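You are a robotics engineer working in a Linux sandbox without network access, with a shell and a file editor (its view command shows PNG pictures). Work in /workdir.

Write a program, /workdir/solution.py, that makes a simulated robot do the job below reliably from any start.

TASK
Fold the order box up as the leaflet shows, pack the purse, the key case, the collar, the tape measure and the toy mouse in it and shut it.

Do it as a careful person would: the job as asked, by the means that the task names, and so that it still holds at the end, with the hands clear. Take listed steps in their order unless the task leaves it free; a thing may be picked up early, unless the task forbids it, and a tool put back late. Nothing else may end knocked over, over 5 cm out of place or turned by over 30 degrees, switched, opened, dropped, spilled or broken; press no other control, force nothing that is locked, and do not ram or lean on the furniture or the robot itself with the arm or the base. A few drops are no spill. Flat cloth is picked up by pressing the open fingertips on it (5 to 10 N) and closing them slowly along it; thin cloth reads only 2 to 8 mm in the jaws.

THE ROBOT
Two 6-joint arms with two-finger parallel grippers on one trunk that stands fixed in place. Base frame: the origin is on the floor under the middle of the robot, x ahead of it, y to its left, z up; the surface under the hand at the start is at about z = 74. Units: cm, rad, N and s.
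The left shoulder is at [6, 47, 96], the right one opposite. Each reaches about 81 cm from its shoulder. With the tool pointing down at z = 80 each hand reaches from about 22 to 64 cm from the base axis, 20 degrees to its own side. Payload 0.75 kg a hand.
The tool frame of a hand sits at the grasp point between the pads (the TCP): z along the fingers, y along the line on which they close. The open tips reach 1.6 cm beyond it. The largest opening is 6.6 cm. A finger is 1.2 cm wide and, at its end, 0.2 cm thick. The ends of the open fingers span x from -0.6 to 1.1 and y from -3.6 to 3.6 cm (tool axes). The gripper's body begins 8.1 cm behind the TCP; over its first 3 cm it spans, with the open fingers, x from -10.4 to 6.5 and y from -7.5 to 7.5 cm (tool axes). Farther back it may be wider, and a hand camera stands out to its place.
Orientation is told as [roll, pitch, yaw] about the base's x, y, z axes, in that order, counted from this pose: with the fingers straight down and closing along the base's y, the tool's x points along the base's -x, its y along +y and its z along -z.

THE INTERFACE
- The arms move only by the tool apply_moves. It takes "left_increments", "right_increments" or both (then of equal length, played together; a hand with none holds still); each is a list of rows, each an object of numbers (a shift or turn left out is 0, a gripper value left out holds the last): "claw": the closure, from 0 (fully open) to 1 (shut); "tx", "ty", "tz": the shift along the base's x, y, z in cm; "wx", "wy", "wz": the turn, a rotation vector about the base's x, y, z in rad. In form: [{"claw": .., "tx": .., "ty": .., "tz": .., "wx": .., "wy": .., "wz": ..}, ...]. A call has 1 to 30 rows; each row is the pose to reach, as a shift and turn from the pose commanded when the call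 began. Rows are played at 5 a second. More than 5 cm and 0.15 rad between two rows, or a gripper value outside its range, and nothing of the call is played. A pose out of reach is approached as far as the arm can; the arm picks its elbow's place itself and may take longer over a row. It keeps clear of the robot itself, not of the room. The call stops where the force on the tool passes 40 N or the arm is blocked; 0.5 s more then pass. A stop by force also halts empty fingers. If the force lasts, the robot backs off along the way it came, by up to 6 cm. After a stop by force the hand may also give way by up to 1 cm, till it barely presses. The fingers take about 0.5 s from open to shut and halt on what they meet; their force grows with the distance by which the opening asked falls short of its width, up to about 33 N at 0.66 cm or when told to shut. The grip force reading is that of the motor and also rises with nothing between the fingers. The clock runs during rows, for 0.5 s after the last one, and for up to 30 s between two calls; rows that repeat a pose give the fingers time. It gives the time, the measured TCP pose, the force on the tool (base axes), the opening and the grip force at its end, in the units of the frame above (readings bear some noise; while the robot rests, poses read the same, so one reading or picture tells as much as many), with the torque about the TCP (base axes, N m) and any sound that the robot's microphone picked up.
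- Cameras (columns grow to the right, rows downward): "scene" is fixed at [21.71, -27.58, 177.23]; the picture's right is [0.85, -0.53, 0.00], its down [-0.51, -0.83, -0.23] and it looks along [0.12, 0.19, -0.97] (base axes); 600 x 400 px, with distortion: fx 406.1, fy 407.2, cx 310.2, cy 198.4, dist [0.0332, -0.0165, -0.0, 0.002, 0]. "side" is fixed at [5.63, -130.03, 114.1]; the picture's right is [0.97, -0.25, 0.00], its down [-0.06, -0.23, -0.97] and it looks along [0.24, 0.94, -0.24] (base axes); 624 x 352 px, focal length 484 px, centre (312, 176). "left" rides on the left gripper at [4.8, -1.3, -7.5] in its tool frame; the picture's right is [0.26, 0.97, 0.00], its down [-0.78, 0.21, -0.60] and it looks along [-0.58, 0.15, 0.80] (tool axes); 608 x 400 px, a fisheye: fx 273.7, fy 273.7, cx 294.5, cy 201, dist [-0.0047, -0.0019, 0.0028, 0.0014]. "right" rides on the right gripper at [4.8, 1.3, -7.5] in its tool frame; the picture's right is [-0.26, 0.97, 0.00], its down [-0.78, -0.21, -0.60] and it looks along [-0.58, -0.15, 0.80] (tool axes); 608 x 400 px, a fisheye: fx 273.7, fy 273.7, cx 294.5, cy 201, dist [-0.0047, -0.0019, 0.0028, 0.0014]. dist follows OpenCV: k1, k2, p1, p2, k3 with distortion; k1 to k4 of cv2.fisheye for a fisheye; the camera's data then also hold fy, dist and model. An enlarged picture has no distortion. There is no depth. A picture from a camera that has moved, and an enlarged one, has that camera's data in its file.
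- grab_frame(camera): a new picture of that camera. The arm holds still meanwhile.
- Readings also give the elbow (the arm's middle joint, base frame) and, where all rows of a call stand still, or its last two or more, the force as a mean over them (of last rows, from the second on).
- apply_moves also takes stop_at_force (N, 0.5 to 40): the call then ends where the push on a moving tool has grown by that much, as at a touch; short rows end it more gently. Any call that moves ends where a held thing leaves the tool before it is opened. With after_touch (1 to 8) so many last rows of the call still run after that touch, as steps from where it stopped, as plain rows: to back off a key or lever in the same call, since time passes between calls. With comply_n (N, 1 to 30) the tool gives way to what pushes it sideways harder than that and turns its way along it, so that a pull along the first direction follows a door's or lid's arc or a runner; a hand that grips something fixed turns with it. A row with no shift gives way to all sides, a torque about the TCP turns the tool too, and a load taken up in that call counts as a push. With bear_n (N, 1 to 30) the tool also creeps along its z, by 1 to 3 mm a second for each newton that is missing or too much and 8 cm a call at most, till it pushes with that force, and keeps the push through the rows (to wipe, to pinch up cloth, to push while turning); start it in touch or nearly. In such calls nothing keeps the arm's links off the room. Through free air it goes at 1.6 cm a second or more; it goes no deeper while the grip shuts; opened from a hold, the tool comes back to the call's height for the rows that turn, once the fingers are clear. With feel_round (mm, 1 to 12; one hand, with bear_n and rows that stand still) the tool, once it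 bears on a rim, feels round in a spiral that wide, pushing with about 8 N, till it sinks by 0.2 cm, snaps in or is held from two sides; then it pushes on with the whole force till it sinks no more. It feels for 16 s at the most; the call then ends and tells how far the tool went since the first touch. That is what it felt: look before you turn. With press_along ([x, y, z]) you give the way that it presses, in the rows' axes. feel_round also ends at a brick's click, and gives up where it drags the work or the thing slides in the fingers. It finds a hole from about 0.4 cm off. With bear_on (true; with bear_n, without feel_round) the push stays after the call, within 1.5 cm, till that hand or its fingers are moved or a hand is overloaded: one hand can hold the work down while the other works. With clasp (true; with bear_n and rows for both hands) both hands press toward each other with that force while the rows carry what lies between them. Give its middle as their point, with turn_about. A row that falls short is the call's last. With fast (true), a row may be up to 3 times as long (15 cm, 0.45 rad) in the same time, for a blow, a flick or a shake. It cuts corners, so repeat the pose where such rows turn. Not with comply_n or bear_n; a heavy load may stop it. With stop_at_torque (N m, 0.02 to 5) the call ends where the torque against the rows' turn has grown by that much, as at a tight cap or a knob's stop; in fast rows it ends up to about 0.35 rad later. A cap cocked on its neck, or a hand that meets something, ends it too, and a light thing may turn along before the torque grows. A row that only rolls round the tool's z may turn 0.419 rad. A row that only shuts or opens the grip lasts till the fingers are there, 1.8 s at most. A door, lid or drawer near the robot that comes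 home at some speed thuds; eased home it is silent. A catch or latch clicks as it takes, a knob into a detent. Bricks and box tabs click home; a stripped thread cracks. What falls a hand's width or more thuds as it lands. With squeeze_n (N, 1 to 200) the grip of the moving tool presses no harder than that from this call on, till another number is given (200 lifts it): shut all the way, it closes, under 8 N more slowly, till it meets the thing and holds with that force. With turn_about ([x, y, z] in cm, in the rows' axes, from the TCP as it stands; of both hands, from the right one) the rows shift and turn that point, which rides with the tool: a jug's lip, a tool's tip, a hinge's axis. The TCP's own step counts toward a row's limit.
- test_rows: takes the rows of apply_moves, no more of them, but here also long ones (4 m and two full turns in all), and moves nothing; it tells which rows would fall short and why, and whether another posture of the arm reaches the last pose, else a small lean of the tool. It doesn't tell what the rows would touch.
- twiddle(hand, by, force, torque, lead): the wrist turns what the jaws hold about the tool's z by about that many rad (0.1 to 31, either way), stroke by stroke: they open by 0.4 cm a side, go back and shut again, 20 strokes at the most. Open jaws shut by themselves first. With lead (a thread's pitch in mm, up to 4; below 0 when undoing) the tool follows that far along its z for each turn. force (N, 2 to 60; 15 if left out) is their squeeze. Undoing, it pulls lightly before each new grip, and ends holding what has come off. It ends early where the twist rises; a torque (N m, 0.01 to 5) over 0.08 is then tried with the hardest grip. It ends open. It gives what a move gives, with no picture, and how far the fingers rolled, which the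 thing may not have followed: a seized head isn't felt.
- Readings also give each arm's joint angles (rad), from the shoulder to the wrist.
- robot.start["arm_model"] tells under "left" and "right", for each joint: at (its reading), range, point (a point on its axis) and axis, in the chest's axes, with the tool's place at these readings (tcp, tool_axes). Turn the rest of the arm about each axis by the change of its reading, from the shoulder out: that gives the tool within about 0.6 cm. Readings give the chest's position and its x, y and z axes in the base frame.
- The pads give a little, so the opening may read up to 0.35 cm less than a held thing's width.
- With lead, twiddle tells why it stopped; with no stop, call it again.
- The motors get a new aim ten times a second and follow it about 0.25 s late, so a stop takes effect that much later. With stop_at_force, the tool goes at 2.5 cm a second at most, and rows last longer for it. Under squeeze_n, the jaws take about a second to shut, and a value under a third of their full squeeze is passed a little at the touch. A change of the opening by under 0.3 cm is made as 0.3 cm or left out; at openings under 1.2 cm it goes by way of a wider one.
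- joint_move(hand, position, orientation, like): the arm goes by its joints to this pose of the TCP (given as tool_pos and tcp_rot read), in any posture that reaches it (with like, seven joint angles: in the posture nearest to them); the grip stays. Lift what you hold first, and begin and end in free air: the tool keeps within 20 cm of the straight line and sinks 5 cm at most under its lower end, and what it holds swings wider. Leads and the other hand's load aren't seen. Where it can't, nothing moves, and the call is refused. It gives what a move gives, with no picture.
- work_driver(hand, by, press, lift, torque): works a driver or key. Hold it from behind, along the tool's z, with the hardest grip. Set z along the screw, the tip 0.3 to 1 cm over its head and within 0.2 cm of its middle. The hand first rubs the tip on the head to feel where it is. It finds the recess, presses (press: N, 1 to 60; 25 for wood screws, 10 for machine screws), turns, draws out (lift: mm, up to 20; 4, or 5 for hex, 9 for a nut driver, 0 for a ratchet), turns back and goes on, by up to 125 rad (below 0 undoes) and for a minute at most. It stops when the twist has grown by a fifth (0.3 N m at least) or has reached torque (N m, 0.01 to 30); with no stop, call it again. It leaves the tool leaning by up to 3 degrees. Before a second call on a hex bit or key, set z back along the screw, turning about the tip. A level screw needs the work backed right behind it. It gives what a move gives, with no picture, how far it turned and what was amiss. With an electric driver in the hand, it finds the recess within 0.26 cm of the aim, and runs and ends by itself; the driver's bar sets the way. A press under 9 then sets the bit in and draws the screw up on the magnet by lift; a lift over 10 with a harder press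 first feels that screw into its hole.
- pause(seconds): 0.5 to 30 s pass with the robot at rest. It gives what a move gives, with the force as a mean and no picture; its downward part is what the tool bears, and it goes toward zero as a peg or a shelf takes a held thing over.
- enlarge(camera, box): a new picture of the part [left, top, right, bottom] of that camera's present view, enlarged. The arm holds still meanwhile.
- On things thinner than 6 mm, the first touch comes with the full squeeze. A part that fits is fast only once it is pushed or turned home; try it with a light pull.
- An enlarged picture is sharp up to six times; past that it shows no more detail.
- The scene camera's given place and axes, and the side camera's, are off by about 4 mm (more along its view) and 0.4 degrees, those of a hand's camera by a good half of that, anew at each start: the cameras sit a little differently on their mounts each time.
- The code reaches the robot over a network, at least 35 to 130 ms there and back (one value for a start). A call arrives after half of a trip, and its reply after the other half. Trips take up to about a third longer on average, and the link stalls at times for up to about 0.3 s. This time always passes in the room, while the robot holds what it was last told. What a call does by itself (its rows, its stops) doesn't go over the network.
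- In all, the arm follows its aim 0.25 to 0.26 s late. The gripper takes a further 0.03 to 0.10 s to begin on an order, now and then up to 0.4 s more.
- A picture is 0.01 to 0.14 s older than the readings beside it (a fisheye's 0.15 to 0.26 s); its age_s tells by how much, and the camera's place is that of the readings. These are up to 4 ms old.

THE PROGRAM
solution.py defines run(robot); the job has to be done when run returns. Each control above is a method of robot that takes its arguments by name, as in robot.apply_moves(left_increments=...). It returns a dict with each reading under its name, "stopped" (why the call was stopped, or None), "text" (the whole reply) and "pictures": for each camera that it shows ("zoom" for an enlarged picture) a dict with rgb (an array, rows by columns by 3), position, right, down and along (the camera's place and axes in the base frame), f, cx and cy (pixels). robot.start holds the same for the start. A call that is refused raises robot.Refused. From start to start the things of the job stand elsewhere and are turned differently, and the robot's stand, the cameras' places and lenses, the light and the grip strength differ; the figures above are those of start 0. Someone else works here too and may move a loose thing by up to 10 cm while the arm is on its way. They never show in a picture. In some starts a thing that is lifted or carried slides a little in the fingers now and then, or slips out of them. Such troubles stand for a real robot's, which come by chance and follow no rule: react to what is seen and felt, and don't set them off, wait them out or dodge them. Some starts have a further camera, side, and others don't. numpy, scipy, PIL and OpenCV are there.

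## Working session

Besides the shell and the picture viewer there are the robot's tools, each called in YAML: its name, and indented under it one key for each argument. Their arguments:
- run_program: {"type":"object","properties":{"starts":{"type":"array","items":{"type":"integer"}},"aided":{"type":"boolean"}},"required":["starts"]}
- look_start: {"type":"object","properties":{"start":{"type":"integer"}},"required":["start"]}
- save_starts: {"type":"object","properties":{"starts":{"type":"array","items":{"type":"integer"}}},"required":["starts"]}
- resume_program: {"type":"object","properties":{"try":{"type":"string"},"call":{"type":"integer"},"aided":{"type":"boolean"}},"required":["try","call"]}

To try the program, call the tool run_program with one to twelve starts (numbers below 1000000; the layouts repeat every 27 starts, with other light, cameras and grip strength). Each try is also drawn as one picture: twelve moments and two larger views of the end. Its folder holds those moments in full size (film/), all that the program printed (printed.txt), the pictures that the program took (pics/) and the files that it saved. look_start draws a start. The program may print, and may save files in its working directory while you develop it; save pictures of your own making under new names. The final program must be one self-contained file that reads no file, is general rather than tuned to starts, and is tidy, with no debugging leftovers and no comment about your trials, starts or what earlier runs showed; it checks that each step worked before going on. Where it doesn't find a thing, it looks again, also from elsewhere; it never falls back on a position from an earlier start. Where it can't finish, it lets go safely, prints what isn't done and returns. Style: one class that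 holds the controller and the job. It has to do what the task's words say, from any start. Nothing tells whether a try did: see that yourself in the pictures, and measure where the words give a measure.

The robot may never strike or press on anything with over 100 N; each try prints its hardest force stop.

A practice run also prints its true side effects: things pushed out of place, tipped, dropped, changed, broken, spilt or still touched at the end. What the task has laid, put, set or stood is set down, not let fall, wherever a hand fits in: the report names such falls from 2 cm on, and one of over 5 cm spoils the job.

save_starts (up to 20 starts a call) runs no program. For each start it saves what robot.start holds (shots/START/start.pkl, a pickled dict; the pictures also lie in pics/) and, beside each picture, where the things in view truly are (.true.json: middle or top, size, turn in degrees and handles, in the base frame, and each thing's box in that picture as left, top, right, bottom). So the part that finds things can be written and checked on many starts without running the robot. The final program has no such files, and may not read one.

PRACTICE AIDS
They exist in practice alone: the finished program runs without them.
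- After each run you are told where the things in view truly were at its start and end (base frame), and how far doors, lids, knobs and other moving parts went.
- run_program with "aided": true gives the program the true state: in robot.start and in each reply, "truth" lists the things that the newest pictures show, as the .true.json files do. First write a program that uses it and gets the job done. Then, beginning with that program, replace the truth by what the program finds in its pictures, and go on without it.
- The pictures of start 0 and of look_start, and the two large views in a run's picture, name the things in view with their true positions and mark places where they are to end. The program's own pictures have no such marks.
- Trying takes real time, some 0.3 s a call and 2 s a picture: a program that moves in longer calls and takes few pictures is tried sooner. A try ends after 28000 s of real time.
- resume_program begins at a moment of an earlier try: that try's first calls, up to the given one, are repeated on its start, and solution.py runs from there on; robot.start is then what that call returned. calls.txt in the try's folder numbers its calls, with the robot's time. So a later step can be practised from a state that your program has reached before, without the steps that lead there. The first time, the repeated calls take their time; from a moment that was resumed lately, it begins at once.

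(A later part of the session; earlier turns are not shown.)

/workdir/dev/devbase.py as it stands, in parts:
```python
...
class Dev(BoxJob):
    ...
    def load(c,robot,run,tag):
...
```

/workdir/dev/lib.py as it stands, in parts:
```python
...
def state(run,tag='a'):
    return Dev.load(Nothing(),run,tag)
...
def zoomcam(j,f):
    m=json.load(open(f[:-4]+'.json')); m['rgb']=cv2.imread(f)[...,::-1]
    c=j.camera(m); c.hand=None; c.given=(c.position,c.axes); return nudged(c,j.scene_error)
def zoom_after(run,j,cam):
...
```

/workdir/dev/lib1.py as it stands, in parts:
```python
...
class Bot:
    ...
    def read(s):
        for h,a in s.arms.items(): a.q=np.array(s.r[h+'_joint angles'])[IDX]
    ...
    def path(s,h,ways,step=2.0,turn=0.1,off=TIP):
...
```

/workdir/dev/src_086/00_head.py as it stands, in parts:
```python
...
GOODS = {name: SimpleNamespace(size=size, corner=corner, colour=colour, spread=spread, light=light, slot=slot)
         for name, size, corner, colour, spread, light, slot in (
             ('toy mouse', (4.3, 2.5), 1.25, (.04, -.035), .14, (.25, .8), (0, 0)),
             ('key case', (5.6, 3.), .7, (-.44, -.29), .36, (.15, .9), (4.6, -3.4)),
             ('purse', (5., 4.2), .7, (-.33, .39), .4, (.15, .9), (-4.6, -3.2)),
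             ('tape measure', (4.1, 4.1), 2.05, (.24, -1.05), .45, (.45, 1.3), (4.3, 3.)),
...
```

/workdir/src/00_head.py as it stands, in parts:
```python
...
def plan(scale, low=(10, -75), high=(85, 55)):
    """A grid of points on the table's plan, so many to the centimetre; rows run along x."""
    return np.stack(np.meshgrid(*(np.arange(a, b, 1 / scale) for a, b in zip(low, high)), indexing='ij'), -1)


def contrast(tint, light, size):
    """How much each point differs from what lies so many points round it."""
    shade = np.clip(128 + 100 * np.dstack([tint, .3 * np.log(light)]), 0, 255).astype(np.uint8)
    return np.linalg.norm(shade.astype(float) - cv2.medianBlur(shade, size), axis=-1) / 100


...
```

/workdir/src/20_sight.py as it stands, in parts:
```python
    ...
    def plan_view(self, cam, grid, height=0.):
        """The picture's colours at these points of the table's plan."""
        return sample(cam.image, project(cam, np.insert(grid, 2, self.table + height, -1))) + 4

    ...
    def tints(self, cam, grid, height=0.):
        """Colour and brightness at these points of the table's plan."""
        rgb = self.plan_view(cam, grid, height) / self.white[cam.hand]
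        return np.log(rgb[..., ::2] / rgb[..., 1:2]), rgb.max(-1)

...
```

```bash
cd /workdir; cat src/30_fold.py
```

```text
    # ---------------------------------------------------------------- folding

    def stance(self, side, toward, tilt=0., lean=0., skew=0., bulge=1):
        """Tool axes for a pair of fingers, and which of them stands on the given side (box axes).

        tilt lowers that finger, lean lays the hand over toward the second direction, skew turns it
        about the upright; the hand's bulge points that way too (1) or the other way (-1).
        """
        tilt, lean, skew = np.radians([tilt, lean, skew])
        side, toward = self.along(*side), self.along(*toward)
        out, over = side * np.cos(skew) + toward * np.sin(skew), toward * np.cos(skew) - side * np.sin(skew)
        back = (UP * np.cos(tilt) + out * np.sin(tilt)) * np.cos(lean) + over * np.sin(lean)
        tool = axes(-back, out * np.cos(tilt) - UP * np.sin(tilt))
        return (tool, 1) if tool[:, 0] @ toward * bulge < 0 else (tool * [-1, -1, 1], -1)

    def leaning(self, hand, point, lean):
        """Tool axes of a hand that leans toward its shoulder, its bulge on the upper side."""
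        home = unit((self.arms[hand].point[1] - point) * [1, 1, 0])
        tool = axes(-UP * np.cos(np.radians(lean)) - home * np.sin(np.radians(lean)), np.cross(UP, home))
        return tool if tool[:, 0] @ home > 0 else tool * [-1, -1, 1]

    def shift_blank(self, place, front=11):
        """Slides the flat blank to a place, a fingertip of each hand pressing on it."""
        spots = {hand: (np.clip(32 - self.at(0, v)[0], 0, 6), v) for hand, v in zip(HANDS, (front, -18))}
        tools = {hand: self.leaning(hand, self.at(*spots[hand]), 25 if hand == 'left' else 10) for hand in HANDS}
        self.play({hand: self.flight(hand, self.at(*spots[hand], 7), tools[hand], 0) for hand in HANDS})
        self.play({hand: self.line(hand, [self.at(*spots[hand], 1.2)], step=2.5) for hand in HANDS})
        self.play({hand: self.line(hand, [(self.at(*spots[hand], .3), None, None, -9 * UP)], step=.4) for hand in HANDS})
        travel = {hand: self.at(*spots[hand], 0, place) - self.at(*spots[hand]) for hand in HANDS}
        count = int(max(map(np.linalg.norm, travel.values())) / .8) + 1
        between = [self.box + (place - self.box) * share for share in np.arange(1, count + 1) / count]
        self.play({hand: [self.line(hand, [(self.at(*spots[hand], .3, box), None, None, 4 * unit(travel[hand]) - 9 * UP)],
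                                    step=99)[-1] for box in between] for hand in HANDS}, rest=1)
        self.play({hand: self.line(hand, [(self.at(*spots[hand], height, place), None, None, FREE) for height in (.8, 8)])
                   for hand in HANDS})

    def touch_down(self, hand, point, newtons, finger=0):
        """Sets a fingertip on a surface near this point and presses so hard; gives the point of touch."""
        self.move(hand, point + .9 * UP, finger=finger, step=3)
        self.move(hand, point + .1 * UP, (point, None, None, -newtons * UP), finger=finger, step=.45)
        return np.r_[point[:2], self.tip(hand, finger)[2]]

    def insist(self, hand, point, direction, finger=0, most=22):
        """Pushes harder along a direction till the fingertip has come as far as this point."""
        push = max(self.arms[hand].push @ direction, 0)
        for _ in range(5):
            short = (point - self.tip(hand, finger)) @ direction
            if short < .12 or push >= most:
                break
            push = min(push + 2 + 7 * short, most)
            self.move(hand, (point, None, None, push * direction), finger=finger, rest=1)

    def hold(self, hand, v, lean, opening, newtons):
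        """Presses the base panel on the table, leaning toward the hand's own side."""
        if self.holder == hand:
            return
        self.park(*HANDS)
        tool, _ = self.stance((1, 0), (0, 1 if hand == 'left' else -1), lean=lean)
        spot = self.at(0, v, CARD + .1 + .6 * np.sin(np.radians(lean)))
        self.fly(hand, spot + 8.5 * tool[:, 2] / tool[2, 2], tool, opening)
        self.touch_down(hand, spot, newtons)
        self.holder = hand

    def crack(self, edge, side, width, toward, bulge, roll, span, bite, hand='right'):
        """Starts a flat panel's crease and gives a picture of it.

        One fingertip pins the card behind the crease, the other bites on the cut edge, and the hand rolls
        over the first.  A short first stroke leaves the edge a little off the table for a better bite.
        """
        def tool(tilt):
            return self.stance(side, toward, tilt, 0, 0, bulge)[0]

        def roll_to(*tilts, opening=None, rest=0):
            arm.opening = self.width(hand)
            pivot = np.r_[self.tip(hand, -outer)[:2], self.table + .25]
            self.move(hand, *((pivot, tool(tilt), opening, press) for tilt in tilts), finger=-outer, step=9, rest=rest)
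            log.append(self.width(hand))  #D

        def twist():
            return np.cross(out, UP) @ self.reply[hand + '_torque']

        arm, out, outer = self.arms[hand], self.along(*side), self.stance(side, toward, 0, 0, 0, bulge)[1]
        spot, press = self.at(*edge, .1) + .4 * out, -22 * UP - 2 * out
        self.fly(hand, spot + 6 * UP - out, tool(3.4), min(OPEN, width + span), outer)
        self.touch_down(hand, spot, 13, outer)
        self.move(hand, (spot - .6 * out, None, None, -14 * UP - 4 * out), finger=outer, step=.3)
        log = [self.tip(hand, outer)[2] - self.table]  #D
        spot, level = np.r_[self.tip(hand, outer)[:2], spot[2]], 2.7
        self.move(hand, (spot, None, None, press), (spot, tool(level)), finger=outer)
        press = press - np.clip(24 - np.linalg.norm(self.reply[hand + '_ft_force']), 0, 9) * UP     # friction takes its share
        self.move(hand, (spot, None, None, press), finger=outer)
        first = twist()
        while level > -.5 and twist() > max(first - .4, -.35):      # till the inner fingertip takes the load
            level -= .3
            self.move(hand, (spot, tool(level)), finger=outer)
        log += [level, -press[2], self.width(hand)]  #D
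        self.grip(hand, width - .1, 8)
        roll_to(level - .8, level - 1.6)
        roll_to(level - 1.6, opening=min(OPEN, self.width(hand) + .45), rest=3)
        roll_to(level - .7, level + .2)
        self.grip(hand, width - .3, bite)
        log.append(self.width(hand))  #D
        roll_to(*(level - np.array([.5, 1.2, 2, 3, 4])))
        roll_to(*np.linspace(-4.5, -13, 7))
        roll_to(*np.linspace(-15, -roll, 9), rest=6)
        print('  crack', bite, np.round(log, 2), 'g', self.reply[hand + '_grip_force'], 'F', np.linalg.norm(self.reply[hand + '_ft_force']).round())  #D
        pivot = self.tip(hand, -outer)
        self.move(hand, (pivot, None, min(OPEN, arm.opening + .5), FREE), (pivot + .8 * UP, None, OPEN),
                  pivot + 7 * UP - 6 * out, finger=-outer)
        self.grip(hand, OPEN, 200)
        return self.snap(hand)

    def fold_over(self, name, hinge, side, toward, width, angle, dwell, lean, tilt=3., slide=0., hand='right'):
        """Hooks a started panel by its edge and lays it over, so that it stays standing; gives a picture of it."""
        def ray(degrees):
            return out * np.cos(np.radians(degrees)) + UP * np.sin(np.radians(degrees))

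        tool, finger = self.stance(side, toward, tilt, lean)
        hinge, out, over = self.at(*hinge, .1 + .6 * np.sin(np.radians(lean))), self.along(*side), self.along(*toward)
        now, reach = self.folds[name], width - 1.2
        below = hinge + width * ray(now) - min(1.5, width * ray(now)[2] - .1) * UP
        self.fly(hand, np.r_[(below + 1.2 * out)[:2], hinge[2] + 8], tool, OPEN, finger)
        self.move(hand, below + 1.2 * out + 1.4 * UP, finger=finger, step=3)
        self.move(hand, below + 1.2 * out, below + .2 * out, below - .6 * out + .4 * UP,
                  *(hinge + width * ray(degrees) - .8 * out - 1.2 * UP for degrees in (30, 45, 60) if degrees > now + 12),
                  *[(hinge + reach * ray(80) + slide * over, None, 2.5)] * int(now < 60),
                  *((hinge + reach * ray(degrees) + slide * over, None, 2.5) for degrees in np.linspace(100, angle, 3)),
                  finger=finger, step=.9)
        self.insist(hand, hinge + reach * ray(angle) + slide * over, ray(angle + 90), finger)
        d=self.tip(hand,finger)-hinge; print('  tip angle',round(np.degrees(np.arctan2(d[2],d@out))),'r',round(np.hypot(d[2],d@out),1),'push',np.linalg.norm(self.arms[hand].push).round())  #D
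        self.see('  over', hinge, half=9)  #D
        self.wait(dwell)
        self.move(hand, *((hinge + radius * ray(degrees) + slide * over, None, None, FREE)
                          for radius, degrees in ((reach, angle - 25), (reach, .62 * angle), (width + 1.5, .6 * angle))),
                  (hinge + 12 * UP + slide * over, None, OPEN), finger=finger, step=1.2, rest=2)
        return self.snap(hand)

    def fold_ear(self, name, hand, lean):
        """Sweeps an ear round with the outer fingertip, low down, then squeezes it toward its wall; gives a picture."""
        def spot(beyond, inside):
            return self.at((9.1 - inside) * su, (8.25 + beyond) * sv, 1.7)

        def arc(radius, degrees):
            return spot(radius * np.cos(np.radians(degrees)), radius * np.sin(np.radians(degrees)))

        su, sv, now = 1 if 'far' in name else -1, 1 if 'front' in name else -1, round(self.folds[name])
        tilted, outer = self.stance((su, 0), (0, sv), 4, lean)
        tool = self.stance((su, 0), (0, sv), 0, lean)[0]
        self.fly(hand, arc(5.2, now - 30) + 7 * UP, tilted, OPEN, outer)
        self.move(hand, arc(5.2, now - 30), finger=outer)
        self.move(hand, *(arc(4.5, degrees) for degrees in np.linspace(now, 100, 6)),
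                  (spot(-.6, 2.5), tool, 2.), spot(1.1, 2.5), finger=outer, step=.9)
        self.move(hand, (spot(1.1, -1.8), None, 6.3), (spot(-1.5, -1.5), None, 5.8), (spot(-2.5, -.3), None, 3.8),
                  (spot(-3.4, 0), None, 2.2), finger=outer, step=.9)
        self.see('  squeezed', spot(0, 0), half=9)  #D
        self.wait(3)
        self.move(hand, (spot(-2.5, -.2), None, 3.8), (spot(-1.5, -.4), None, 4.8), (spot(1.5, -1), None, 5.4),
                  spot(2.5, -1), spot(4, -1) + 6 * UP, (spot(5, -.5) + 10 * UP, None, OPEN), finger=outer, step=1.2, rest=2)
        return self.snap(hand)

    def raise_front(self, hand='left'):
        """Hooks the inner wall's edge and lifts the front wall against the ears, which sets its crease."""
        def arc(radius, degrees):
            return self.at(0, 8.45 + radius * np.cos(np.radians(degrees)), radius * np.sin(np.radians(degrees)))

        tool, outer = self.stance((0, 1), (-1, 0), 30, 0, 0, -1)
        self.fly(hand, self.at(0, 20.6, 7), tool, OPEN, outer)
        self.move(hand, self.at(0, 20.6, 1.5), finger=outer, step=3)
        self.move(hand, self.at(0, 20.6, .4), self.at(0, 18.2, .5), arc(9.7, 15),
                  *(arc(9.6, degrees) for degrees in (30, 45, 60, 75, 90, 102)), finger=outer, step=.9)
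        self.see('  up', self.at(0, 8, 4), half=11)  #D
        self.wait(2)
        self.move(hand, arc(9.6, 75), arc(10.5, 55), arc(14, 48), finger=outer, step=2)
        self.see('  free', self.at(0, 10, 4), half=11)  #D

    def astride(self, v, z, tilt, opening, newtons=0.):
        """A stop for the inner one of two fingers on either side of the front wall."""
        return self.at(0, v, z), self.stance((0, 1), (-1, 0), tilt, 14, 0, -1)[0], opening, -newtons * UP

    def roll_front(self, hand='left'):
        """Rolls the inner wall over the ears with one finger while the other backs the wall."""
        stop, inner = self.astride, -self.stance((0, 1), (-1, 0), 0, 0, 0, -1)[1]
        self.fly(hand, *stop(17.5, 8, 12, 5.4)[:3], inner)
        self.move(hand, self.at(0, 14, 8), self.at(0, 10.5, 9.2), stop(6.4, 9.7, 12, 5.6), stop(4.9, 8.7, 12, 5.6),
                  stop(4, 7.2, 11, 5.6), finger=inner, step=.9)
        self.move(hand, stop(3.8, 5.6, 10, 5.2), stop(4.2, 4.2, 6, 4.5), stop(5, 2.6, 3, 3.7, 4), stop(6, 1.5, 0, 2.6, 4),
                  stop(6.2, .5, 0, 2.4, 8), finger=inner, step=.5, rest=1)
        self.see('  low', self.at(0, 8, 4), half=11); self.show(hand,'  ',inner)  #D
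        # The tabs have to ride over the base, so the finger pushes at the very foot and lifts a little.
        self.move(hand, stop(6.2, .5, 0, 2.4), stop(7, .65, 0, 1.55), stop(7.9, .9, 0, .6), finger=inner, step=.3, rest=2)

    def straddle_front(self, hand='left'):
        """Comes down over the rolled front wall with a finger on either side."""
        stop, inner = self.astride, -self.stance((0, 1), (-1, 0), 0, 0, 0, -1)[1]
        self.fly(hand, *stop(5.5, 9, 0, 4.8)[:3], inner)
        self.move(hand, stop(5.5, 1.8, 0, 4.8), stop(7.9, 1.6, 0, .6), finger=inner, step=.9, rest=2)

    def seat_front(self, hand='left'):
        """Pinches the wall, wipes the tabs down into their slots with a light grip and presses them home."""
        self.grip(hand, 0, 200)
        self.see('  pinched', self.at(0, 8, 4), half=11); self.show(hand)  #D
        self.grip(hand, 0, 6)
        self.move(hand, (self.tip(hand) - .4 * UP, None, None, -18 * UP), step=.2, rest=3)
        self.see('  wiped', self.at(0, 8, 4), half=11); self.show(hand)  #D
        self.grip(hand, 3, 200)
        self.move(hand, (self.at(0, 8.2, 1), None, None, FREE), self.at(0, 8.2, 8))
        top, tool = self.at(0, 8.2, 5.5), self.stance((1, 0), (0, 1), lean=5)[0]
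        self.fly(hand, top + 2.5 * UP, tool, 0)
        self.touch_down(hand, top, 20)
        self.see('  seated', self.at(0, 8, 4), half=11)  #D
        self.move(hand, (top + UP, None, None, FREE), (top + 7 * UP, None, OPEN), rest=2)
        return self.snap(hand)

    def swung(self, degrees, length=1., height=0.):
        """A length along a panel that has swung up from the back by so many degrees, and a height over it."""
        c, s = np.cos(np.radians(degrees)), np.sin(np.radians(degrees))
        return self.along(0, height * s - length * c, length * s + height * c)

    def lift_lid(self, hand='right'):
        """Lifts the lid by its near wing, which swivels between the pads; the pull bends the back wall's crease."""
        def stop(degrees, length=14.8, height=3., opening=None, pull=0.):
            normal = self.along(-1, 0) + self.swung(degrees, 0, .22)
            fingers = self.swung(.2 * degrees, 0, -1)
            tool = axes(fingers - unit(normal) * (fingers @ unit(normal)), normal)
            return hinge + self.swung(degrees, length, height), tool, opening, self.swung(degrees, pull, .6 * pull)

        hinge = self.at(-8.15, -8.45)
        self.fly(hand, *stop(0, height=9, opening=5)[:3])
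        self.move(hand, stop(0))
        self.grip(hand, 0, 12, 2)
        self.move(hand, *(stop(degrees, pull=3.5) for degrees in range(8, 65, 8)))
        self.see('  lifted', self.at(0, -18, 6), half=18, both=1); self.show(hand)  #D
        self.wait(3)
        self.move(hand, *(stop(degrees) for degrees in (54, 44, 34, 26)), rest=1)
        self.see('  lowered', self.at(0, -18, 6), half=18, both=1); self.show(hand)  #D
        self.move(hand, stop(26, opening=4), stop(32, 15, 10, 4), step=2.5)
        self.grip(hand, OPEN, 200)
        return self.snap(hand)

    def push_lid(self, wall, lid, length, lean, push=0.):
        """A stop for the closed fingers on the lid's outside, at these angles of the back wall and the lid."""
        point = self.at(0, -8.45) + self.swung(wall, 5.55) + self.swung(wall + lid, length, -.45)
        return point, self.stance((1, 0), (0, -1), lean=lean)[0], 0, self.swung(wall + lid, 0, push)

    def raise_lid(self, hand='right'):
        """Goes under the lid and pushes the back wall upright."""
        self.fly(hand, self.at(0, -33, 14), self.stance((1, 0), (0, -1), lean=45)[0], 0)
        self.move(hand, self.at(0, -32, 3), self.at(0, -26.3, 3), step=2.5)
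        self.see('  under', self.at(0, -18, 6), half=18, both=1)  #D
        self.move(hand, *(self.push_lid(wall, lid, 13 + wall / 100, 45) for wall, lid in
                          ((20, 0), (35, 2), (50, 4), (65, 6), (80, 8), (92, 12))), step=2)
        self.see('  up', self.at(0, -10, 10), half=18, both=1)  #D
        self.wait(8)
        self.move(hand, self.push_lid(75, 5, 14, 45), self.push_lid(50, 0, 16, 45), (self.at(0, -31, 18), None, OPEN), step=2.5, rest=2)
        return self.snap(hand)

    def shut(self):
        """The right hand swings the lid over and spans its crease; the left one tucks the flap in and presses the lid home."""
        def tool(tilt):
            return self.stance((0, -1), (-1, 0), tilt, 5, 0, -1)[0]

        def span(lid, push):
            foot, start, ray = self.at(0, -8.65, 4.1), hinge + self.swung(90 + lid, 0, -.15), self.swung(90 + lid)
            ahead = (start - foot) @ ray
            point = start + ray * (np.sqrt(ahead ** 2 + OPEN ** 2 - (start - foot) @ (start - foot)) - ahead)
            return point, tool(np.degrees(np.arcsin((point - foot)[2] / OPEN))), OPEN, self.swung(90 + lid, 0, push)

        def flap(lid, bend, off=.25, push=0.):
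            point = hinge + self.swung(90 + lid, 16.1) + self.swung(90 + lid + bend, 2.3, -off)
            return point, tool(-40), 0, self.swung(90 + lid + bend, 0, push)

        P = self.at(0, 0, 6)  #D
        hinge, top, front = self.at(0, -8.45, 5.55), self.at(0, 8.1, 5.9), -self.stance((0, -1), (-1, 0), 0, 0, 0, -1)[1]
        self.fly('left', top + 4 * UP, self.stance((1, 0), (0, 1), lean=40)[0], 0)
        self.touch_down('left', top, 12)
        self.fly('right', self.at(0, -33, 16), tool(45), 0)
        self.move('right', self.at(0, -30, 5), step=3)
        self.move('right', *(self.push_lid(wall, lid, 13 + wall / 100, 45)[0] for wall, lid in
                             ((25, 0), (35, 2), (50, 4), (65, 6), (80, 8), (91, 12))), finger=front, step=1.6)
        self.see('  up', P, half=14)  #D
        self.move('right', (self.push_lid(90, 18, 11, 45)[0], None, OPEN), self.push_lid(90, 25, 7, 45)[0], finger=front, step=1)
        self.see('  slid', P, half=14)  #D
        self.move('right', self.push_lid(90, 40, 6.3, 45)[0], span(53, 3), finger=front, step=.6)
        self.see('  spanned', P, half=14)  #D
        self.move('left', (top + self.along(0, .4, .6), None, None, FREE), self.at(0, 14, 11), step=2.5)
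        self.fly('left', self.at(0, 13, 13), tool(-40), 0)
        self.move('right', span(60, 3), span(66, 3), finger=front, step=.4)
        self.see('  left off', P, half=14); self.show('right','',front)  #D
        self.move('left', flap(66, 62, 1.5), flap(66, 72), step=1)
        for lid, bend in ((67, 88), (69, 102), (74, 104), (80, 100)):
            self.play({'left': self.line('left', [flap(lid, bend, push=3)], step=.4),
                       'right': self.line('right', [span(lid, 3)], front, step=.12)}, rest=1)
            self.see(f'  tuck {lid} {bend}', P, half=11); self.show('left'); self.show('right','',front)  #D
        self.move('left', (self.at(0, 9, 7.5), None, None, FREE), self.at(0, 9, 10), (self.at(0, 6.5, 9.5), tool(-25)))
        self.see('  in', P, half=11)  #D
        self.play({'left': self.line('left', [self.at(0, 6.5, 6), (self.at(0, 6.5, 5.6), None, None, -2 * UP)], step=.4),
                   'right': self.line('right', [span(85, 2)], front, step=.1)})
        self.insist('left', self.at(0, 6.5, 5.6), -UP, most=10)
        self.see('  pressed', P, half=11, both=1); self.show('left')  #D
        self.wait(10)
        self.move('right', (self.aim('right') + self.along(0, -1, 1), None, None, FREE), self.at(0, -11, 15), step=1.5)
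        self.see('  right off', P, half=11, both=1)  #D
        self.move('left', (self.at(0, 6.5, 6.5), None, None, FREE), self.at(0, 9, 14), step=1)
        self.holder = None
        self.park('right')
        self.fly('left', self.at(0, 17, 12), self.stance((1, 0), (0, 1), lean=25, bulge=-1)[0], OPEN, rest=2)
        return self.snap('left')
```

```bash
cd /workdir; cat src/40_job.py src/90_tail.py; cat dev/devbase.py dev/x7.py dev/mk.sh dev/final.sh; cat dev/e14.py; cat dev/lib.py
```

```text
    # ---------------------------------------------------------------- the job

    def attempt(self, action, names, expected, settings):
        """Does an action that gives a picture; then finds the box afresh, and how these panels stand."""
        try:
            cam = action()
        except Trouble as trouble:
            self.recover(trouble)
            cam = self.overhead(self.at(0, -7), 30)
        self.folds.update(zip(names, expected))
        self.look()
        self.judge(cam, names, settings)
        return self.folds[names[0]]

    def bend(self, name, action, expected, least, angles):
        """Repeats an action till the panel stands at so many degrees at least."""
        for _ in range(9):
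            if self.attempt(action, [name], [expected], [[angle] for angle in angles]) >= least:
                return
        raise Trouble(f'the {name} does not fold')

    def place(self, x, y, degrees=0., front=11., within=.7):
        """Slides the box till it lies at a place."""
        place = np.array([x, y, np.radians(degrees)])
        for attempt in range(5):
            if np.abs((self.box - place) * [1, 1, 22]).max() < within + .2 * attempt:
                return
            self.park(*HANDS)
            self.shift_blank(place + (place - self.box) * [0, 0, .35], front)       # it turns less than the fingers
            self.box = place
            self.look()
        raise Trouble('the box does not slide to its place')

    def prepare(self):
        for hand in HANDS:
            self.synchronise(hand)
        self.park(*HANDS)
        for hand in HANDS:
            self.survey(hand)
        self.map_table()

    def clear_room(self):
        for name in sorted(GOODS, key=lambda name: -self.goods[name][1]):
            self.bring(name, into_box=False)
        self.look()

    def start_crease(self, name, place, *how, **options):
        def action():
            self.place(*place, **options)
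            return self.crack(*how, next(bites))

        bites = itertools.cycle((10, 13, 8))
        bites = itertools.cycle((10, 13, 8) if self.merge else (13, 10, 8))  #D
        self.bend(name, action, 12, 6, range(0, 31))

    def start_creases(self):
        near, far = min(45., self.leaflet - 16.5), min(40.5, self.leaflet - 17.2)
        self.start_crease('inner wall', (36.7, -15.3, 7), (-2.2, 19.69), (0, 1), 5.39, (1, 0), 1, 39, .72, front=16.5)
        self.start_crease('near wall', (near, -13), (-14.53, -4), (-1, 0), 5.43, (0, -1), -1, 33, .8)
        self.start_crease('near wing', (near, -13), (-13.45, -23), (-1, 0), 4.65, (0, -1), -1, 31, 1.1, within=1.6)
        self.start_crease('far wall', (far, -13), (14.53, -5), (1, 0), 5.43, (0, -1), -1, 31, .8)
        self.start_crease('far wing', (far, -13), (13.45, -23), (1, 0), 4.65, (0, -1), -1, 30, 1.1, within=1.6)
        self.start_crease('flap', (far, -8.2), (0, -34.7), (0, -1), 4.6, (1, 0), 1, 30, 1.1)

    def stand(self, name, hold, expected, least, *how, **options):
        def action():
            self.hold('left', *hold)
            return self.fold_over(name, *how, **options)

        self.bend(name, action, expected, least, range(0, 120))

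    def raise_sides(self):
        self.place(min(40.5, self.leaflet - 17.2), -8.2)
        self.stand('near wall', (5, 28, 4, 18), 89, 80, (-9.1, -2), (-1, 0), (0, -1), 5.43, 150, 18, lean=6, tilt=8, slide=4)
        self.stand('far wall', (5, 28, 4, 18), 90, 80, (9.1, -3), (1, 0), (0, -1), 5.43, 145, 18, lean=16, slide=2)

    def turn_ear(self, name, hand, lean):
        def action():
            self.hold(*(('left', 5, 28, 4, 18) if hand == 'right' else ('right', -3.6, 35, 0, 18)))
            return self.fold_ear(name, hand, lean)

        self.folds[name] = -28
        self.bend(name, action, 88, 70, range(-60, 120, 2))

    def turn_ears(self):
        self.turn_ear('far back ear', 'right', 18)
        self.turn_ear('near back ear', 'right', 18)
        self.turn_ear('near front ear', 'left', 20)
        self.turn_ear('far front ear', 'left', 30)

    def lock_front(self):
        def action():
            self.hold('right', -3.6, 35, 0, 18)
            if self.folds['front wall'] < 30:
                self.raise_front()
            self.roll_front() if self.folds['front wall'] < 80 else self.straddle_front()
            return self.seat_front()

        locked, self.clicks = (90, 88, 92), 0
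        for _ in range(5):
            standing = self.attempt(action, ('front wall', 'wall top', 'inner wall'), locked,
                                    [(0, 0, 11), (48, 0, 13), (50, 52, 61), locked]) > 80
            print('  clicks',self.clicks)  #D
            if standing and self.clicks >= 2:
                self.standing = True
                return
        raise Trouble('the front wall does not lock')

    def ready_lid(self):
        self.place(38.8, 4.8, front=1.5)
        hold = (-15.5, 35, 5, 21)
        self.stand('near wing', hold, 95, 86, (-8.8, -24), (-1, 0), (0, -1), 4.65, 161, 5, lean=16)
        self.stand('far wing', hold, 97, 86, (8.8, -24), (1, 0), (0, -1), 4.65, 160, 5, lean=16)
        self.stand('flap', hold, 65, 45, (2, -30.1), (0, -1), (1, 0), 4.6, 118, 3, lean=5, tilt=20)
        self.park(*HANDS)

    def raise_back(self):
        def lift():
            self.hold('left', -1, 28, 4.5, 18)
            return self.lift_lid()

        def push():
            self.hold('left', -1, 28, 4.5, 18)
            return self.raise_lid()

        self.bend('back wall', lift, 18, 10, range(0, 60))
        self.bend('back wall', push, 34, 24, range(0, 70))

    def pack(self):
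        for name in [*GOODS, *GOODS]:       # the second round finds them all in place
            self.bring(name, into_box=True)

    def close(self):
        names, shut, sprung = ('back wall', 'lid', 'flap'), (90, 90, 90), (48, 27, 70)
        for _ in range(4):
            self.attempt(self.shut, names, shut,
                         [shut, *((wall, lid, 70) for wall in range(30, 91, 6) for lid in range(0, 79, 6))])
            if self.folds['lid'] == 90:
                return
            if self.folds['lid'] < 60:
                self.folds.update(zip(names, sprung))
                self.search(self.overhead())
            self.look()
        raise Trouble('the lid does not shut')

    def work(self):
        steps = [('measure the arms', self.prepare), ('make room', self.clear_room), ('start the creases', self.start_creases),
                 ('raise the sides', self.raise_sides), ('turn the ears in', self.turn_ears),
                 ('lock the front wall', self.lock_front), ('fold the wings and the flap', self.ready_lid),
                 ('raise the back', self.raise_back), ('pack the goods', self.pack), ('shut the lid', self.close)]
        for done, (_, step) in enumerate(steps):
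            try:
                step()
            except (Trouble, self.robot.Refused) as trouble:
                print(f'Stopped, as {trouble}. Still to do: {", ".join(what for what, _ in steps[done:])}.')
                with contextlib.suppress(Trouble, self.robot.Refused):
                    self.let_go()
                return
        print('The box is folded, packed and shut.')


def run(robot):
    BoxJob(robot).work()

import pickle
np.set_printoptions(precision=2, suppress=True, linewidth=170)
class Counting:
    """robot proxy that counts calls and keeps the truth"""
    def __init__(s, robot, n=0, truth=None):
        s._r=robot; s.n=n; s.truth=truth or {}; s.start=robot.start; s.Refused=robot.Refused; s._note(robot.start)
    def _note(s,r):
        for t in r.get('truth',[]): s.truth[t['name']]=dict(t,n=s.n)
    def __getattr__(s,k):
        f=getattr(s._r,k)
        def call(**kw):
            r=f(**kw); s.n+=1; s._note(r)
            if k=='apply_moves':
                odd=[l for l in r['text'].split('\n') if l and not l.startswith(('left_','right_','chest','time','stops so far','left joints','right joints'))]
                if odd: print('NOTE',s.n,odd)
            return r
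        return call
class Dev(BoxJob):
    carrying=False
    def save(s,tag):
        st={k:v for k,v in vars(s).items() if k not in('robot','reply')}
        pickle.dump((st,s.robot.n,s.robot.truth),open(f'st_{tag}.pkl','wb')); print('SAVED',tag,'call',s.robot.n,'t',s.reply['time'])
    @classmethod
    def load(c,robot,run,tag):
        st,n,truth=pickle.load(open(f'/workdir/runs/{run}/st_{tag}.pkl','rb'))
        s=c.__new__(c); s.__dict__.update(st); s.robot=Counting(robot,n,truth); s.reply=robot.start
        for h,a in s.arms.items():
            if not hasattr(a,'last'): s.settle(h)
            if not hasattr(a,'lost'): a.lost=False
            if not hasattr(a,'parked'): a.parked=False
        for k,v in dict(folds=dict.fromkeys(PANELS,0.),holder=None,standing=False,leaflet=60.).items(): s.__dict__.setdefault(k,v)
        return s
    def tf(s):
        return ' '.join(''.join(w[0] for w in k[10:].split()).upper()+str(round(v['now']))+('?' if v.get('n',0)<s.robot.n-1 else '') for k,v in sorted(s.robot.truth.items(),key=lambda kv:kv[0].split()[-1]) if 'now' in v and abs(v['now'])>1.5 and (not getattr(s,'only',0) or any(w in k for w in s.only)))
    def see(s,tag='',P=None,cam='side',half=16,both=0):
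        if both:
            s.overhead(s.at(0,-8,5),22)
        c=s.__dict__.get('side') if cam=='side' else None
        P=s.at(0,0,2) if P is None else P
        if c is None: s.overhead(P,half)
        else:
            size=np.array(c.image.shape[1::-1],float); h=size*min(.5,c.fx*half/np.linalg.norm(P-c.position)/size[1])
            m=np.clip(project(c,P),h,size-h); s.robot.enlarge(camera='side',box=np.r_[m-h,m+h].round().astype(int).tolist())
        t=s.robot.truth.get('order box',{})
        print(tag,t.get('centre'),round(t.get('yaw',0)%360-180),t.get('tilt'),s.tf(),s.wall())
    def wall(s):
        T=s.robot.truth; l=T.get('order box lid')
        if not l or l.get('n',0)<s.robot.n-1: return ''
        d=(np.array(l['centre'])-T['order box']['centre'])@turn(np.radians(T['order box']['yaw']-180)*UP); B=np.radians(l['now'])
        return 'A%.0f'%np.degrees(np.arctan2(d[2],-d[1]-8.45)-np.arctan2(8.05*np.sin(B),5.55+8.05*np.cos(B)))
    def true_pose(s):
        if getattr(s,'dry',0): return
        s.overhead(s.at(0,-10),28); T=s.robot.truth; c=np.array(T['order box']['centre'][:2]); d=c-T['order box lid']['centre'][:2] if abs(T['order box back wall']['now'])<3 else None
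        yaw=np.radians(T['order box']['yaw']%360-180) if d is None else np.arctan2(-d[0],d[1]); b=s.box; s.box=np.r_[c,yaw]; print('true pose',s.box*[1,1,57.3],'off',(s.box-b)*[1,1,57.3],s.tf())
    def peek(s,h,tag,edge,outer):
        if getattr(s,'dry',0) or not getattr(s,'verbose',0): return
        s.overhead(s.at(*edge),9); o,i=s.local(s.tip(h,outer)),s.local(s.tip(h,-outer)); k=int(abs(edge[1])>15 and abs(edge[0])<9)
        n={(1,0):['left side'],(-1,0):['right side'],(1,1):['left lid wing'],(-1,1):['right lid wing']}[(np.sign(edge[0]),int(edge[1]<-15))] if not k else ['wall top','inner wall'] if edge[1]>0 else ['lid flap']
        print(f'  {tag:6s}',[s.robot.truth['order box '+m]['now'] for m in n],f'O {o[k]:.2f} {o[2]:.2f} I {i[k]:.2f} {i[2]:.2f} w {s.reply[h+"_grip_width"]:.2f} g {s.reply[h+"_grip_force"]:.1f} F {np.linalg.norm(s.reply[h+"_ft_force"]):.0f}')
    def show(s,h,tag='',finger=0):
        print(tag,h[0],'tip',s.local(s.tip(h,finger)),'err',s.local(s.tip(h,finger))-s.local(s.aim(h,finger)),'F',np.array(s.reply[h+'_ft_force']),'w',s.reply[h+'_grip_width'],s.reply.get(h+'_grip_force'))
def fresh(robot):
    j=Dev(Counting(robot))
    if 'side' in robot.start['pictures']: j.side=j.camera(robot.start['pictures']['side'])
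    return j
SHORT={'inner wall':'inner wall','wall top':'wall top','front wall':'front wall','back wall':'back wall','lid':'lid','flap':'lid flap'}
for _a,_b in (('far','left'),('near','right')): SHORT.update({_a+' wall':_b+' side',_a+' front ear':_b+' front ear',_a+' back ear':_b+' back ear',_a+' wing':_b+' lid wing'})
def _look(s):
    BoxJob.look(s); T=s.robot.truth; t=T.get('order box')
    s.__dict__.setdefault('looks',0); s.looks+=1
    if not t: print('look',s.robot.n,s.box*[1,1,57.3],s.quality[:2],{k:round(v) for k,v in s.seen.items() if abs(v)>2}); return
    e=s.box[:2]-t['centre'][:2]; s.__dict__.setdefault('gauge',e)
    ab=lambda k:''.join(w[0] for w in k.split()).upper()+('g' if 'wing' in k else '')
    out=[]
    for k,n in SHORT.items():
        v=T.get('order box '+n,{}); now=v.get('now',0)
        if (abs(now)>2 or s.folds[k]) and not (s.__dict__.setdefault('told',{}).get(k,(99,))[0]-now)**2<4: out.append(f"{ab(k)}{now:.0f}{'?' if v.get('n',0)<s.robot.n else ''}/{s.seen[k]:.0f}"); s.told[k]=(now,)
    print(f'look {s.robot.n} t{s.reply["time"]:.0f}',s.box*[1,1,57.3],'err',e-s.gauge,f'{(np.degrees(s.box[2])-t["yaw"])%360-180:.1f} q{s.quality[1]}/{s.quality[0]}',*out)
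Dev.look=_look
_see=Dev.see; Dev.see=lambda s,*a,**k:_see(s,*a,**k) if getattr(s,'verbose',0) else None
_show=Dev.show; Dev.show=lambda s,*a,**k:_show(s,*a,**k) if getattr(s,'verbose',0) else None
STAGES=('prepare','clear_room','start_creases','raise_sides','turn_ears','lock_front','ready_lid','raise_back','pack','close')
def stages(j,first='prepare',last='close'):
    for k in STAGES[STAGES.index(first):STAGES.index(last)+1]:
        print('==',k)
        try: getattr(j,k)()
        except Trouble as e: print('FAILED',k,e); return
        j.save(k)
def _snap(s,hand):
    c=BoxJob.snap(s,hand); c.truth={k:s.robot.truth['order box '+n]['now'] for k,n in SHORT.items() if s.robot.truth.get('order box '+n,{}).get('n')==s.robot.n}; return c
Dev.snap=_snap
def _judge(s,cam,names,settings):
    before=dict(s.folds); BoxJob.judge(s,cam,names,settings); tr=getattr(cam,'truth',{})
    s.__dict__.setdefault('judged',0); s.judged+=1
    c=SimpleNamespace(**{**vars(cam),'image':cam.image.round().astype(np.uint8)})
    pickle.dump((c,s.box,s.table,before,names,list(settings),s.white),open(f'jd_{s.judged:02d}.pkl','wb'))
    print('JUDGE',s.judged,names[0],'est',[s.folds[k] for k in names],'true',[tr.get(k) for k in names])
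    if getattr(s,'cheat',0) and any(k in tr for k in names):
        s.folds.update(zip(names,min(settings,key=lambda x:sum(abs(a-tr[k]) for a,k in zip(x,names) if k in tr))))
    s.save(f'j{s.judged}')
Dev.judge=_judge; Dev.merge=0; Dev.clicks=0
def _watch(s,name,way,tag):
    if not getattr(s,'verbose',0): return
    s.wait(.6); s.snap(way.hand); s.see(tag,way.tip,half=5); t=s.robot.truth[name]
    print('   ',tag,'true',t['centre'],t.get('yaw'),'est',s.goods[name],'tip',s.tip(way.hand),'aim',way.tip,'w',s.width(way.hand))
Dev.watch=_watch
import contextlib
def run(robot):
    with open('log.txt','w',buffering=1) as f, contextlib.redirect_stdout(f):
        j=fresh(robot); j.cheat=1; j.merge=int(abs(robot.start['pictures']['scene']['position'][0])*100)%2
        stages(j)
#!/bin/bash
cd /workdir; cat src/[0-8]*.py dev/devbase.py dev/$1.py > solution.py; python3 -m py_compile solution.py
#!/bin/bash
cd /workdir; cat src/*.py | grep -v '#D$' > ${1:-solution.py}; python3 -m py_compile ${1:-solution.py}
exec(open('/workdir/dev/lib.py').read())
for run in sorted(os.path.basename(r) for r in glob.glob(f'runs/{sys.argv[1]}_*')):
    if not os.path.exists(f'runs/{run}/st_pack.pkl'): continue
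    j=state(run,'pack'); log=open(f'runs/{run}/log.txt').read()
    n=max(int(f[-6:-4]) for f in glob.glob(f'runs/{run}/jd_*.pkl') if 'lid' not in pickle.load(open(f,'rb'))[4])+1
    cam=pickle.load(open(f'runs/{run}/jd_{n:02d}.pkl','rb'))[0]
    fs=sorted(glob.glob(f'/workdir/runs/{run}/pics/*.png'),key=lambda f:int(os.path.basename(f).split('_')[0]))
    k=fs.index(zoom_after(run,j,cam))-2; z=zoomcam(j,fs[k]); out=[]
    for name in GOODS:
        was=j.goods[name].copy(); ok=j.spot(z,name,was[:2],10); out.append(f'{name[:5]} {j.score:.2f} {(j.goods[name]-was)[:2].round(1)}')
    print(run,os.path.basename(fs[k]),*out)
import json,glob,numpy as np,cv2,sys,pickle,os
sys.dont_write_bytecode=True
exec(''.join(open(f).read() for f in sorted(glob.glob('/workdir/src/[0-8]*.py')))+open('/workdir/dev/devbase.py').read())
class Nothing:
    start={}; Refused=RuntimeError
def state(run,tag='a'):
    return Dev.load(Nothing(),run,tag)
def data(run):
    D=pickle.load(open(f'/workdir/runs/{run}/data.pkl','rb'))
    for k,c in D.items():
        if hasattr(c,'image'): c.image=c.image.astype(np.float32)
    return D
NAMES=('purse','key case','collar','tape measure','toy mouse')
def zoomcam(j,f):
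    m=json.load(open(f[:-4]+'.json')); m['rgb']=cv2.imread(f)[...,::-1]
    c=j.camera(m); c.hand=None; c.given=(c.position,c.axes); return nudged(c,j.scene_error)
def zoom_after(run,j,cam):
    fs=sorted(glob.glob(f'/workdir/runs/{run}/pics/*.png'),key=lambda f:int(os.path.basename(f).split('_')[0]))
    for i,f in enumerate(fs):
        if f.endswith(cam.hand+'.png'):
            im=cv2.GaussianBlur(cv2.imread(f)[...,::-1].astype(np.float32),(0,0),.6)
            if np.abs(im-cam.image).mean()<.6: break
    k=i+1
    while k+1<len(fs) and not fs[k+1].endswith(('left.png','right.png')) and not fs[k].endswith('zoom.png'): k+=1
    return fs[k]
def overlay(j,cam,scale=2):
    im=cv2.resize(cam.image[...,::-1].astype(np.uint8),None,fx=scale,fy=scale,interpolation=cv2.INTER_CUBIC)
    for p in project(cam,j.rim(j.panels())[0]): cv2.circle(im,tuple(int(x) for x in ((p+.5)*scale-.5).round()),1,(255,100,0),-1)
    found,px,out=j.edges(cam,j.panels(),4)
    for p in px: cv2.circle(im,tuple(int(x) for x in ((p+.5)*scale-.5).round()),1,(0,0,255),-1)
    return im
```

```bash
cd /workdir; time python3 dev/e14.py 081; ls runs | tail -20; cat dev/e13.py
```

```text
081_start0 553_zoom.png toy m 0.57 [-7.6  7.7] key c 0.85 [0.  0.6] purse 0.87 [-0.1  0.5] tape  0.93 [0.  0.1] colla 0.84 [-0.1  0. ]
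081_start11 571_zoom.png toy m 0.63 [-7.1  7.5] key c 0.88 [0.2 0.1] purse 0.91 [0.1 0.6] tape  0.92 [0.1 0.5] colla 0.89 [0.2 0. ]
081_start15 496_zoom.png toy m 0.55 [0. 0.] key c 0.88 [0.  0.6] purse 0.87 [-0.4 -0.2] tape  0.88 [-0.2  0.1] colla 0.88 [-0.2 -0.2]
081_start16 523_zoom.png toy m 0.55 [0. 0.] key c 0.84 [-0.1  0.1] purse 0.87 [ 0.4 -0.1] tape  0.94 [ 0.2 -0.1] colla 0.88 [ 0.6 -0.1]
081_start2 611_zoom.png toy m 0.67 [8.9 7. ] key c 0.90 [0.4 0.4] purse 0.91 [0.1 0. ] tape  0.90 [0.2 0.2] colla 0.80 [0.2 0.1]
081_start21 517_zoom.png toy m 0.56 [-6.8  7.4] key c 0.86 [-0.1  0.5] purse 0.87 [-0.2  0.4] tape  0.94 [-0.1  0.1] colla 0.86 [-0.2  0. ]
081_start24 548_zoom.png toy m 0.62 [-7.6  7.4] key c 0.88 [-0.4  0.9] purse 0.91 [-0.2  0.5] tape  0.91 [-0.4  0.8] colla 0.77 [-0.4 -0.1]
081_start3 716_zoom.png toy m 0.55 [0. 0.] key c 0.88 [-0.2  1.8] purse 0.91 [-0.1  0.8] tape  0.91 [-0.1  0.8] colla 0.87 [ 0.  -0.1]
078_start3
079_start24
080_start16
081_start0
081_start11
081_start15
081_start16
081_start19
081_start2
081_start21
081_start24
081_start25
081_start3
081_start4
081_start8
082_start0
083_start0
084_start8
085_start4
086_start19
exec(open('/workdir/dev/lib.py').read())
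j=state('081_start19','prepare'); print(j.white)
rows=[]
for f,h in (('086_start19/pics/051_right','right'),('086_start19/pics/053_right','right'),('081_start19/pics/125_right','right'),('086_start19/pics/048_zoom',None),('081_start19/pics/138_left','left')):
    c=zoomcam(j,f'runs/{f}.png'); c.hand=h
    if h: c=nudged(c,-j.scene_error)
    j.spot(c,'toy mouse',(61,-4),8); p=j.goods['toy mouse']; print(f,p,j.score,c.position)
    grid=plan(24,p[:2]-6,p[:2]+6)[:280,:280]; tint,light=j.tints(c,grid,1.); good=GOODS['toy mouse']
    a=np.clip(3.5 * (1 - np.linalg.norm(tint - good.colour, axis=-1) / good.spread), 0, 1); b=(good.light[0] < light) * (light < good.light[1])
    pink=np.clip((tint[...,0]-.14)/.1,0,1)*np.clip((tint[...,1]+.1)/.08,0,1)
    im=j.plan_view(c,grid,1.)[...,::-1].clip(0,255).astype(np.uint8).copy(); m=np.abs(j.outside('toy mouse',grid-p[:2],p[2]))<.04; im[m]=(0,0,255)
    rows.append(np.vstack([im,(np.dstack([a,a*b,pink])*255).astype(np.uint8)]))
cv2.imwrite('dev/v.png',np.hstack(rows))
real	0m3.851s
user	0m3.889s
sys	0m0.135s
```

```bash
cd /workdir; cat > dev/e15.py <<'EOF'
exec(open('/workdir/dev/lib.py').read())
rows=[]
for run in sorted(os.path.basename(r) for r in glob.glob(f'runs/{sys.argv[1]}_*')):
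    if not os.path.exists(f'runs/{run}/st_pack.pkl'): continue
    j=state(run,'pack')
    n=max(int(f[-6:-4]) for f in glob.glob(f'runs/{run}/jd_*.pkl') if 'lid' not in pickle.load(open(f,'rb'))[4])+1
    cam=pickle.load(open(f'runs/{run}/jd_{n:02d}.pkl','rb'))[0]
    fs=sorted(glob.glob(f'/workdir/runs/{run}/pics/*.png'),key=lambda f:int(os.path.basename(f).split('_')[0]))
    k=fs.index(zoom_after(run,j,cam))-2; c=zoomcam(j,fs[k])
    p=j.goods['toy mouse']; good=GOODS['toy mouse']
    grid=plan(9,p[:2]-12,p[:2]+12)[:210,:210]; tint,light=j.tints(c,grid,1.)
    a=np.clip(3.5 * (1 - np.linalg.norm(tint - good.colour, axis=-1) / good.spread), 0, 1); b=(good.light[0] < light) * (light < good.light[1])
    ct=np.clip((contrast(tint, light, 9 * 9 ) - .06) / .04, 0, 1)
    pink=np.clip((tint - [.12, -.12]) / .08, 0, 1).prod(-1)
    im=j.plan_view(c,grid,1.)[...,::-1].clip(0,255).astype(np.uint8).copy()
    print(run,'mouse',tint[103:113,103:113].mean((0,1)),light[103:113,103:113].mean(),'floor',tint[103:113,150:158].mean((0,1)),light[103:113,150:158].mean())
    rows.append(np.vstack([im,(np.dstack([a,a*b,a*b*ct])*255).astype(np.uint8),(np.dstack([pink]*3)*255).astype(np.uint8)]))
cv2.imwrite('dev/v.png',np.hstack(rows))
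EOF
python3 dev/e15.py 081
```

```text
081_start0 mouse [ 0.06 -0.03] 0.6827758 floor [ 0. -0.] 0.8279213
081_start11 mouse [ 0.02 -0.04] 0.6961841 floor [ 0. -0.] 0.8149563
081_start15 mouse [ 0.04 -0.07] 0.6032223 floor [ 0.01 -0.03] 0.8077835
081_start16 mouse [ 0.1  -0.01] 0.6842205 floor [0.   0.01] 0.8748949
081_start2 mouse [ 0.03 -0.04] 0.70601624 floor [0.01 0.  ] 0.8674653
081_start21 mouse [ 0.04 -0.03] 0.6852858 floor [ 0.01 -0.  ] 0.82179815
081_start24 mouse [ 0.1  -0.02] 0.651156 floor [0.   0.01] 0.87038136
081_start3 mouse [ 0.03 -0.06] 0.56638366 floor [ 0.02 -0.03] 0.80871046
```

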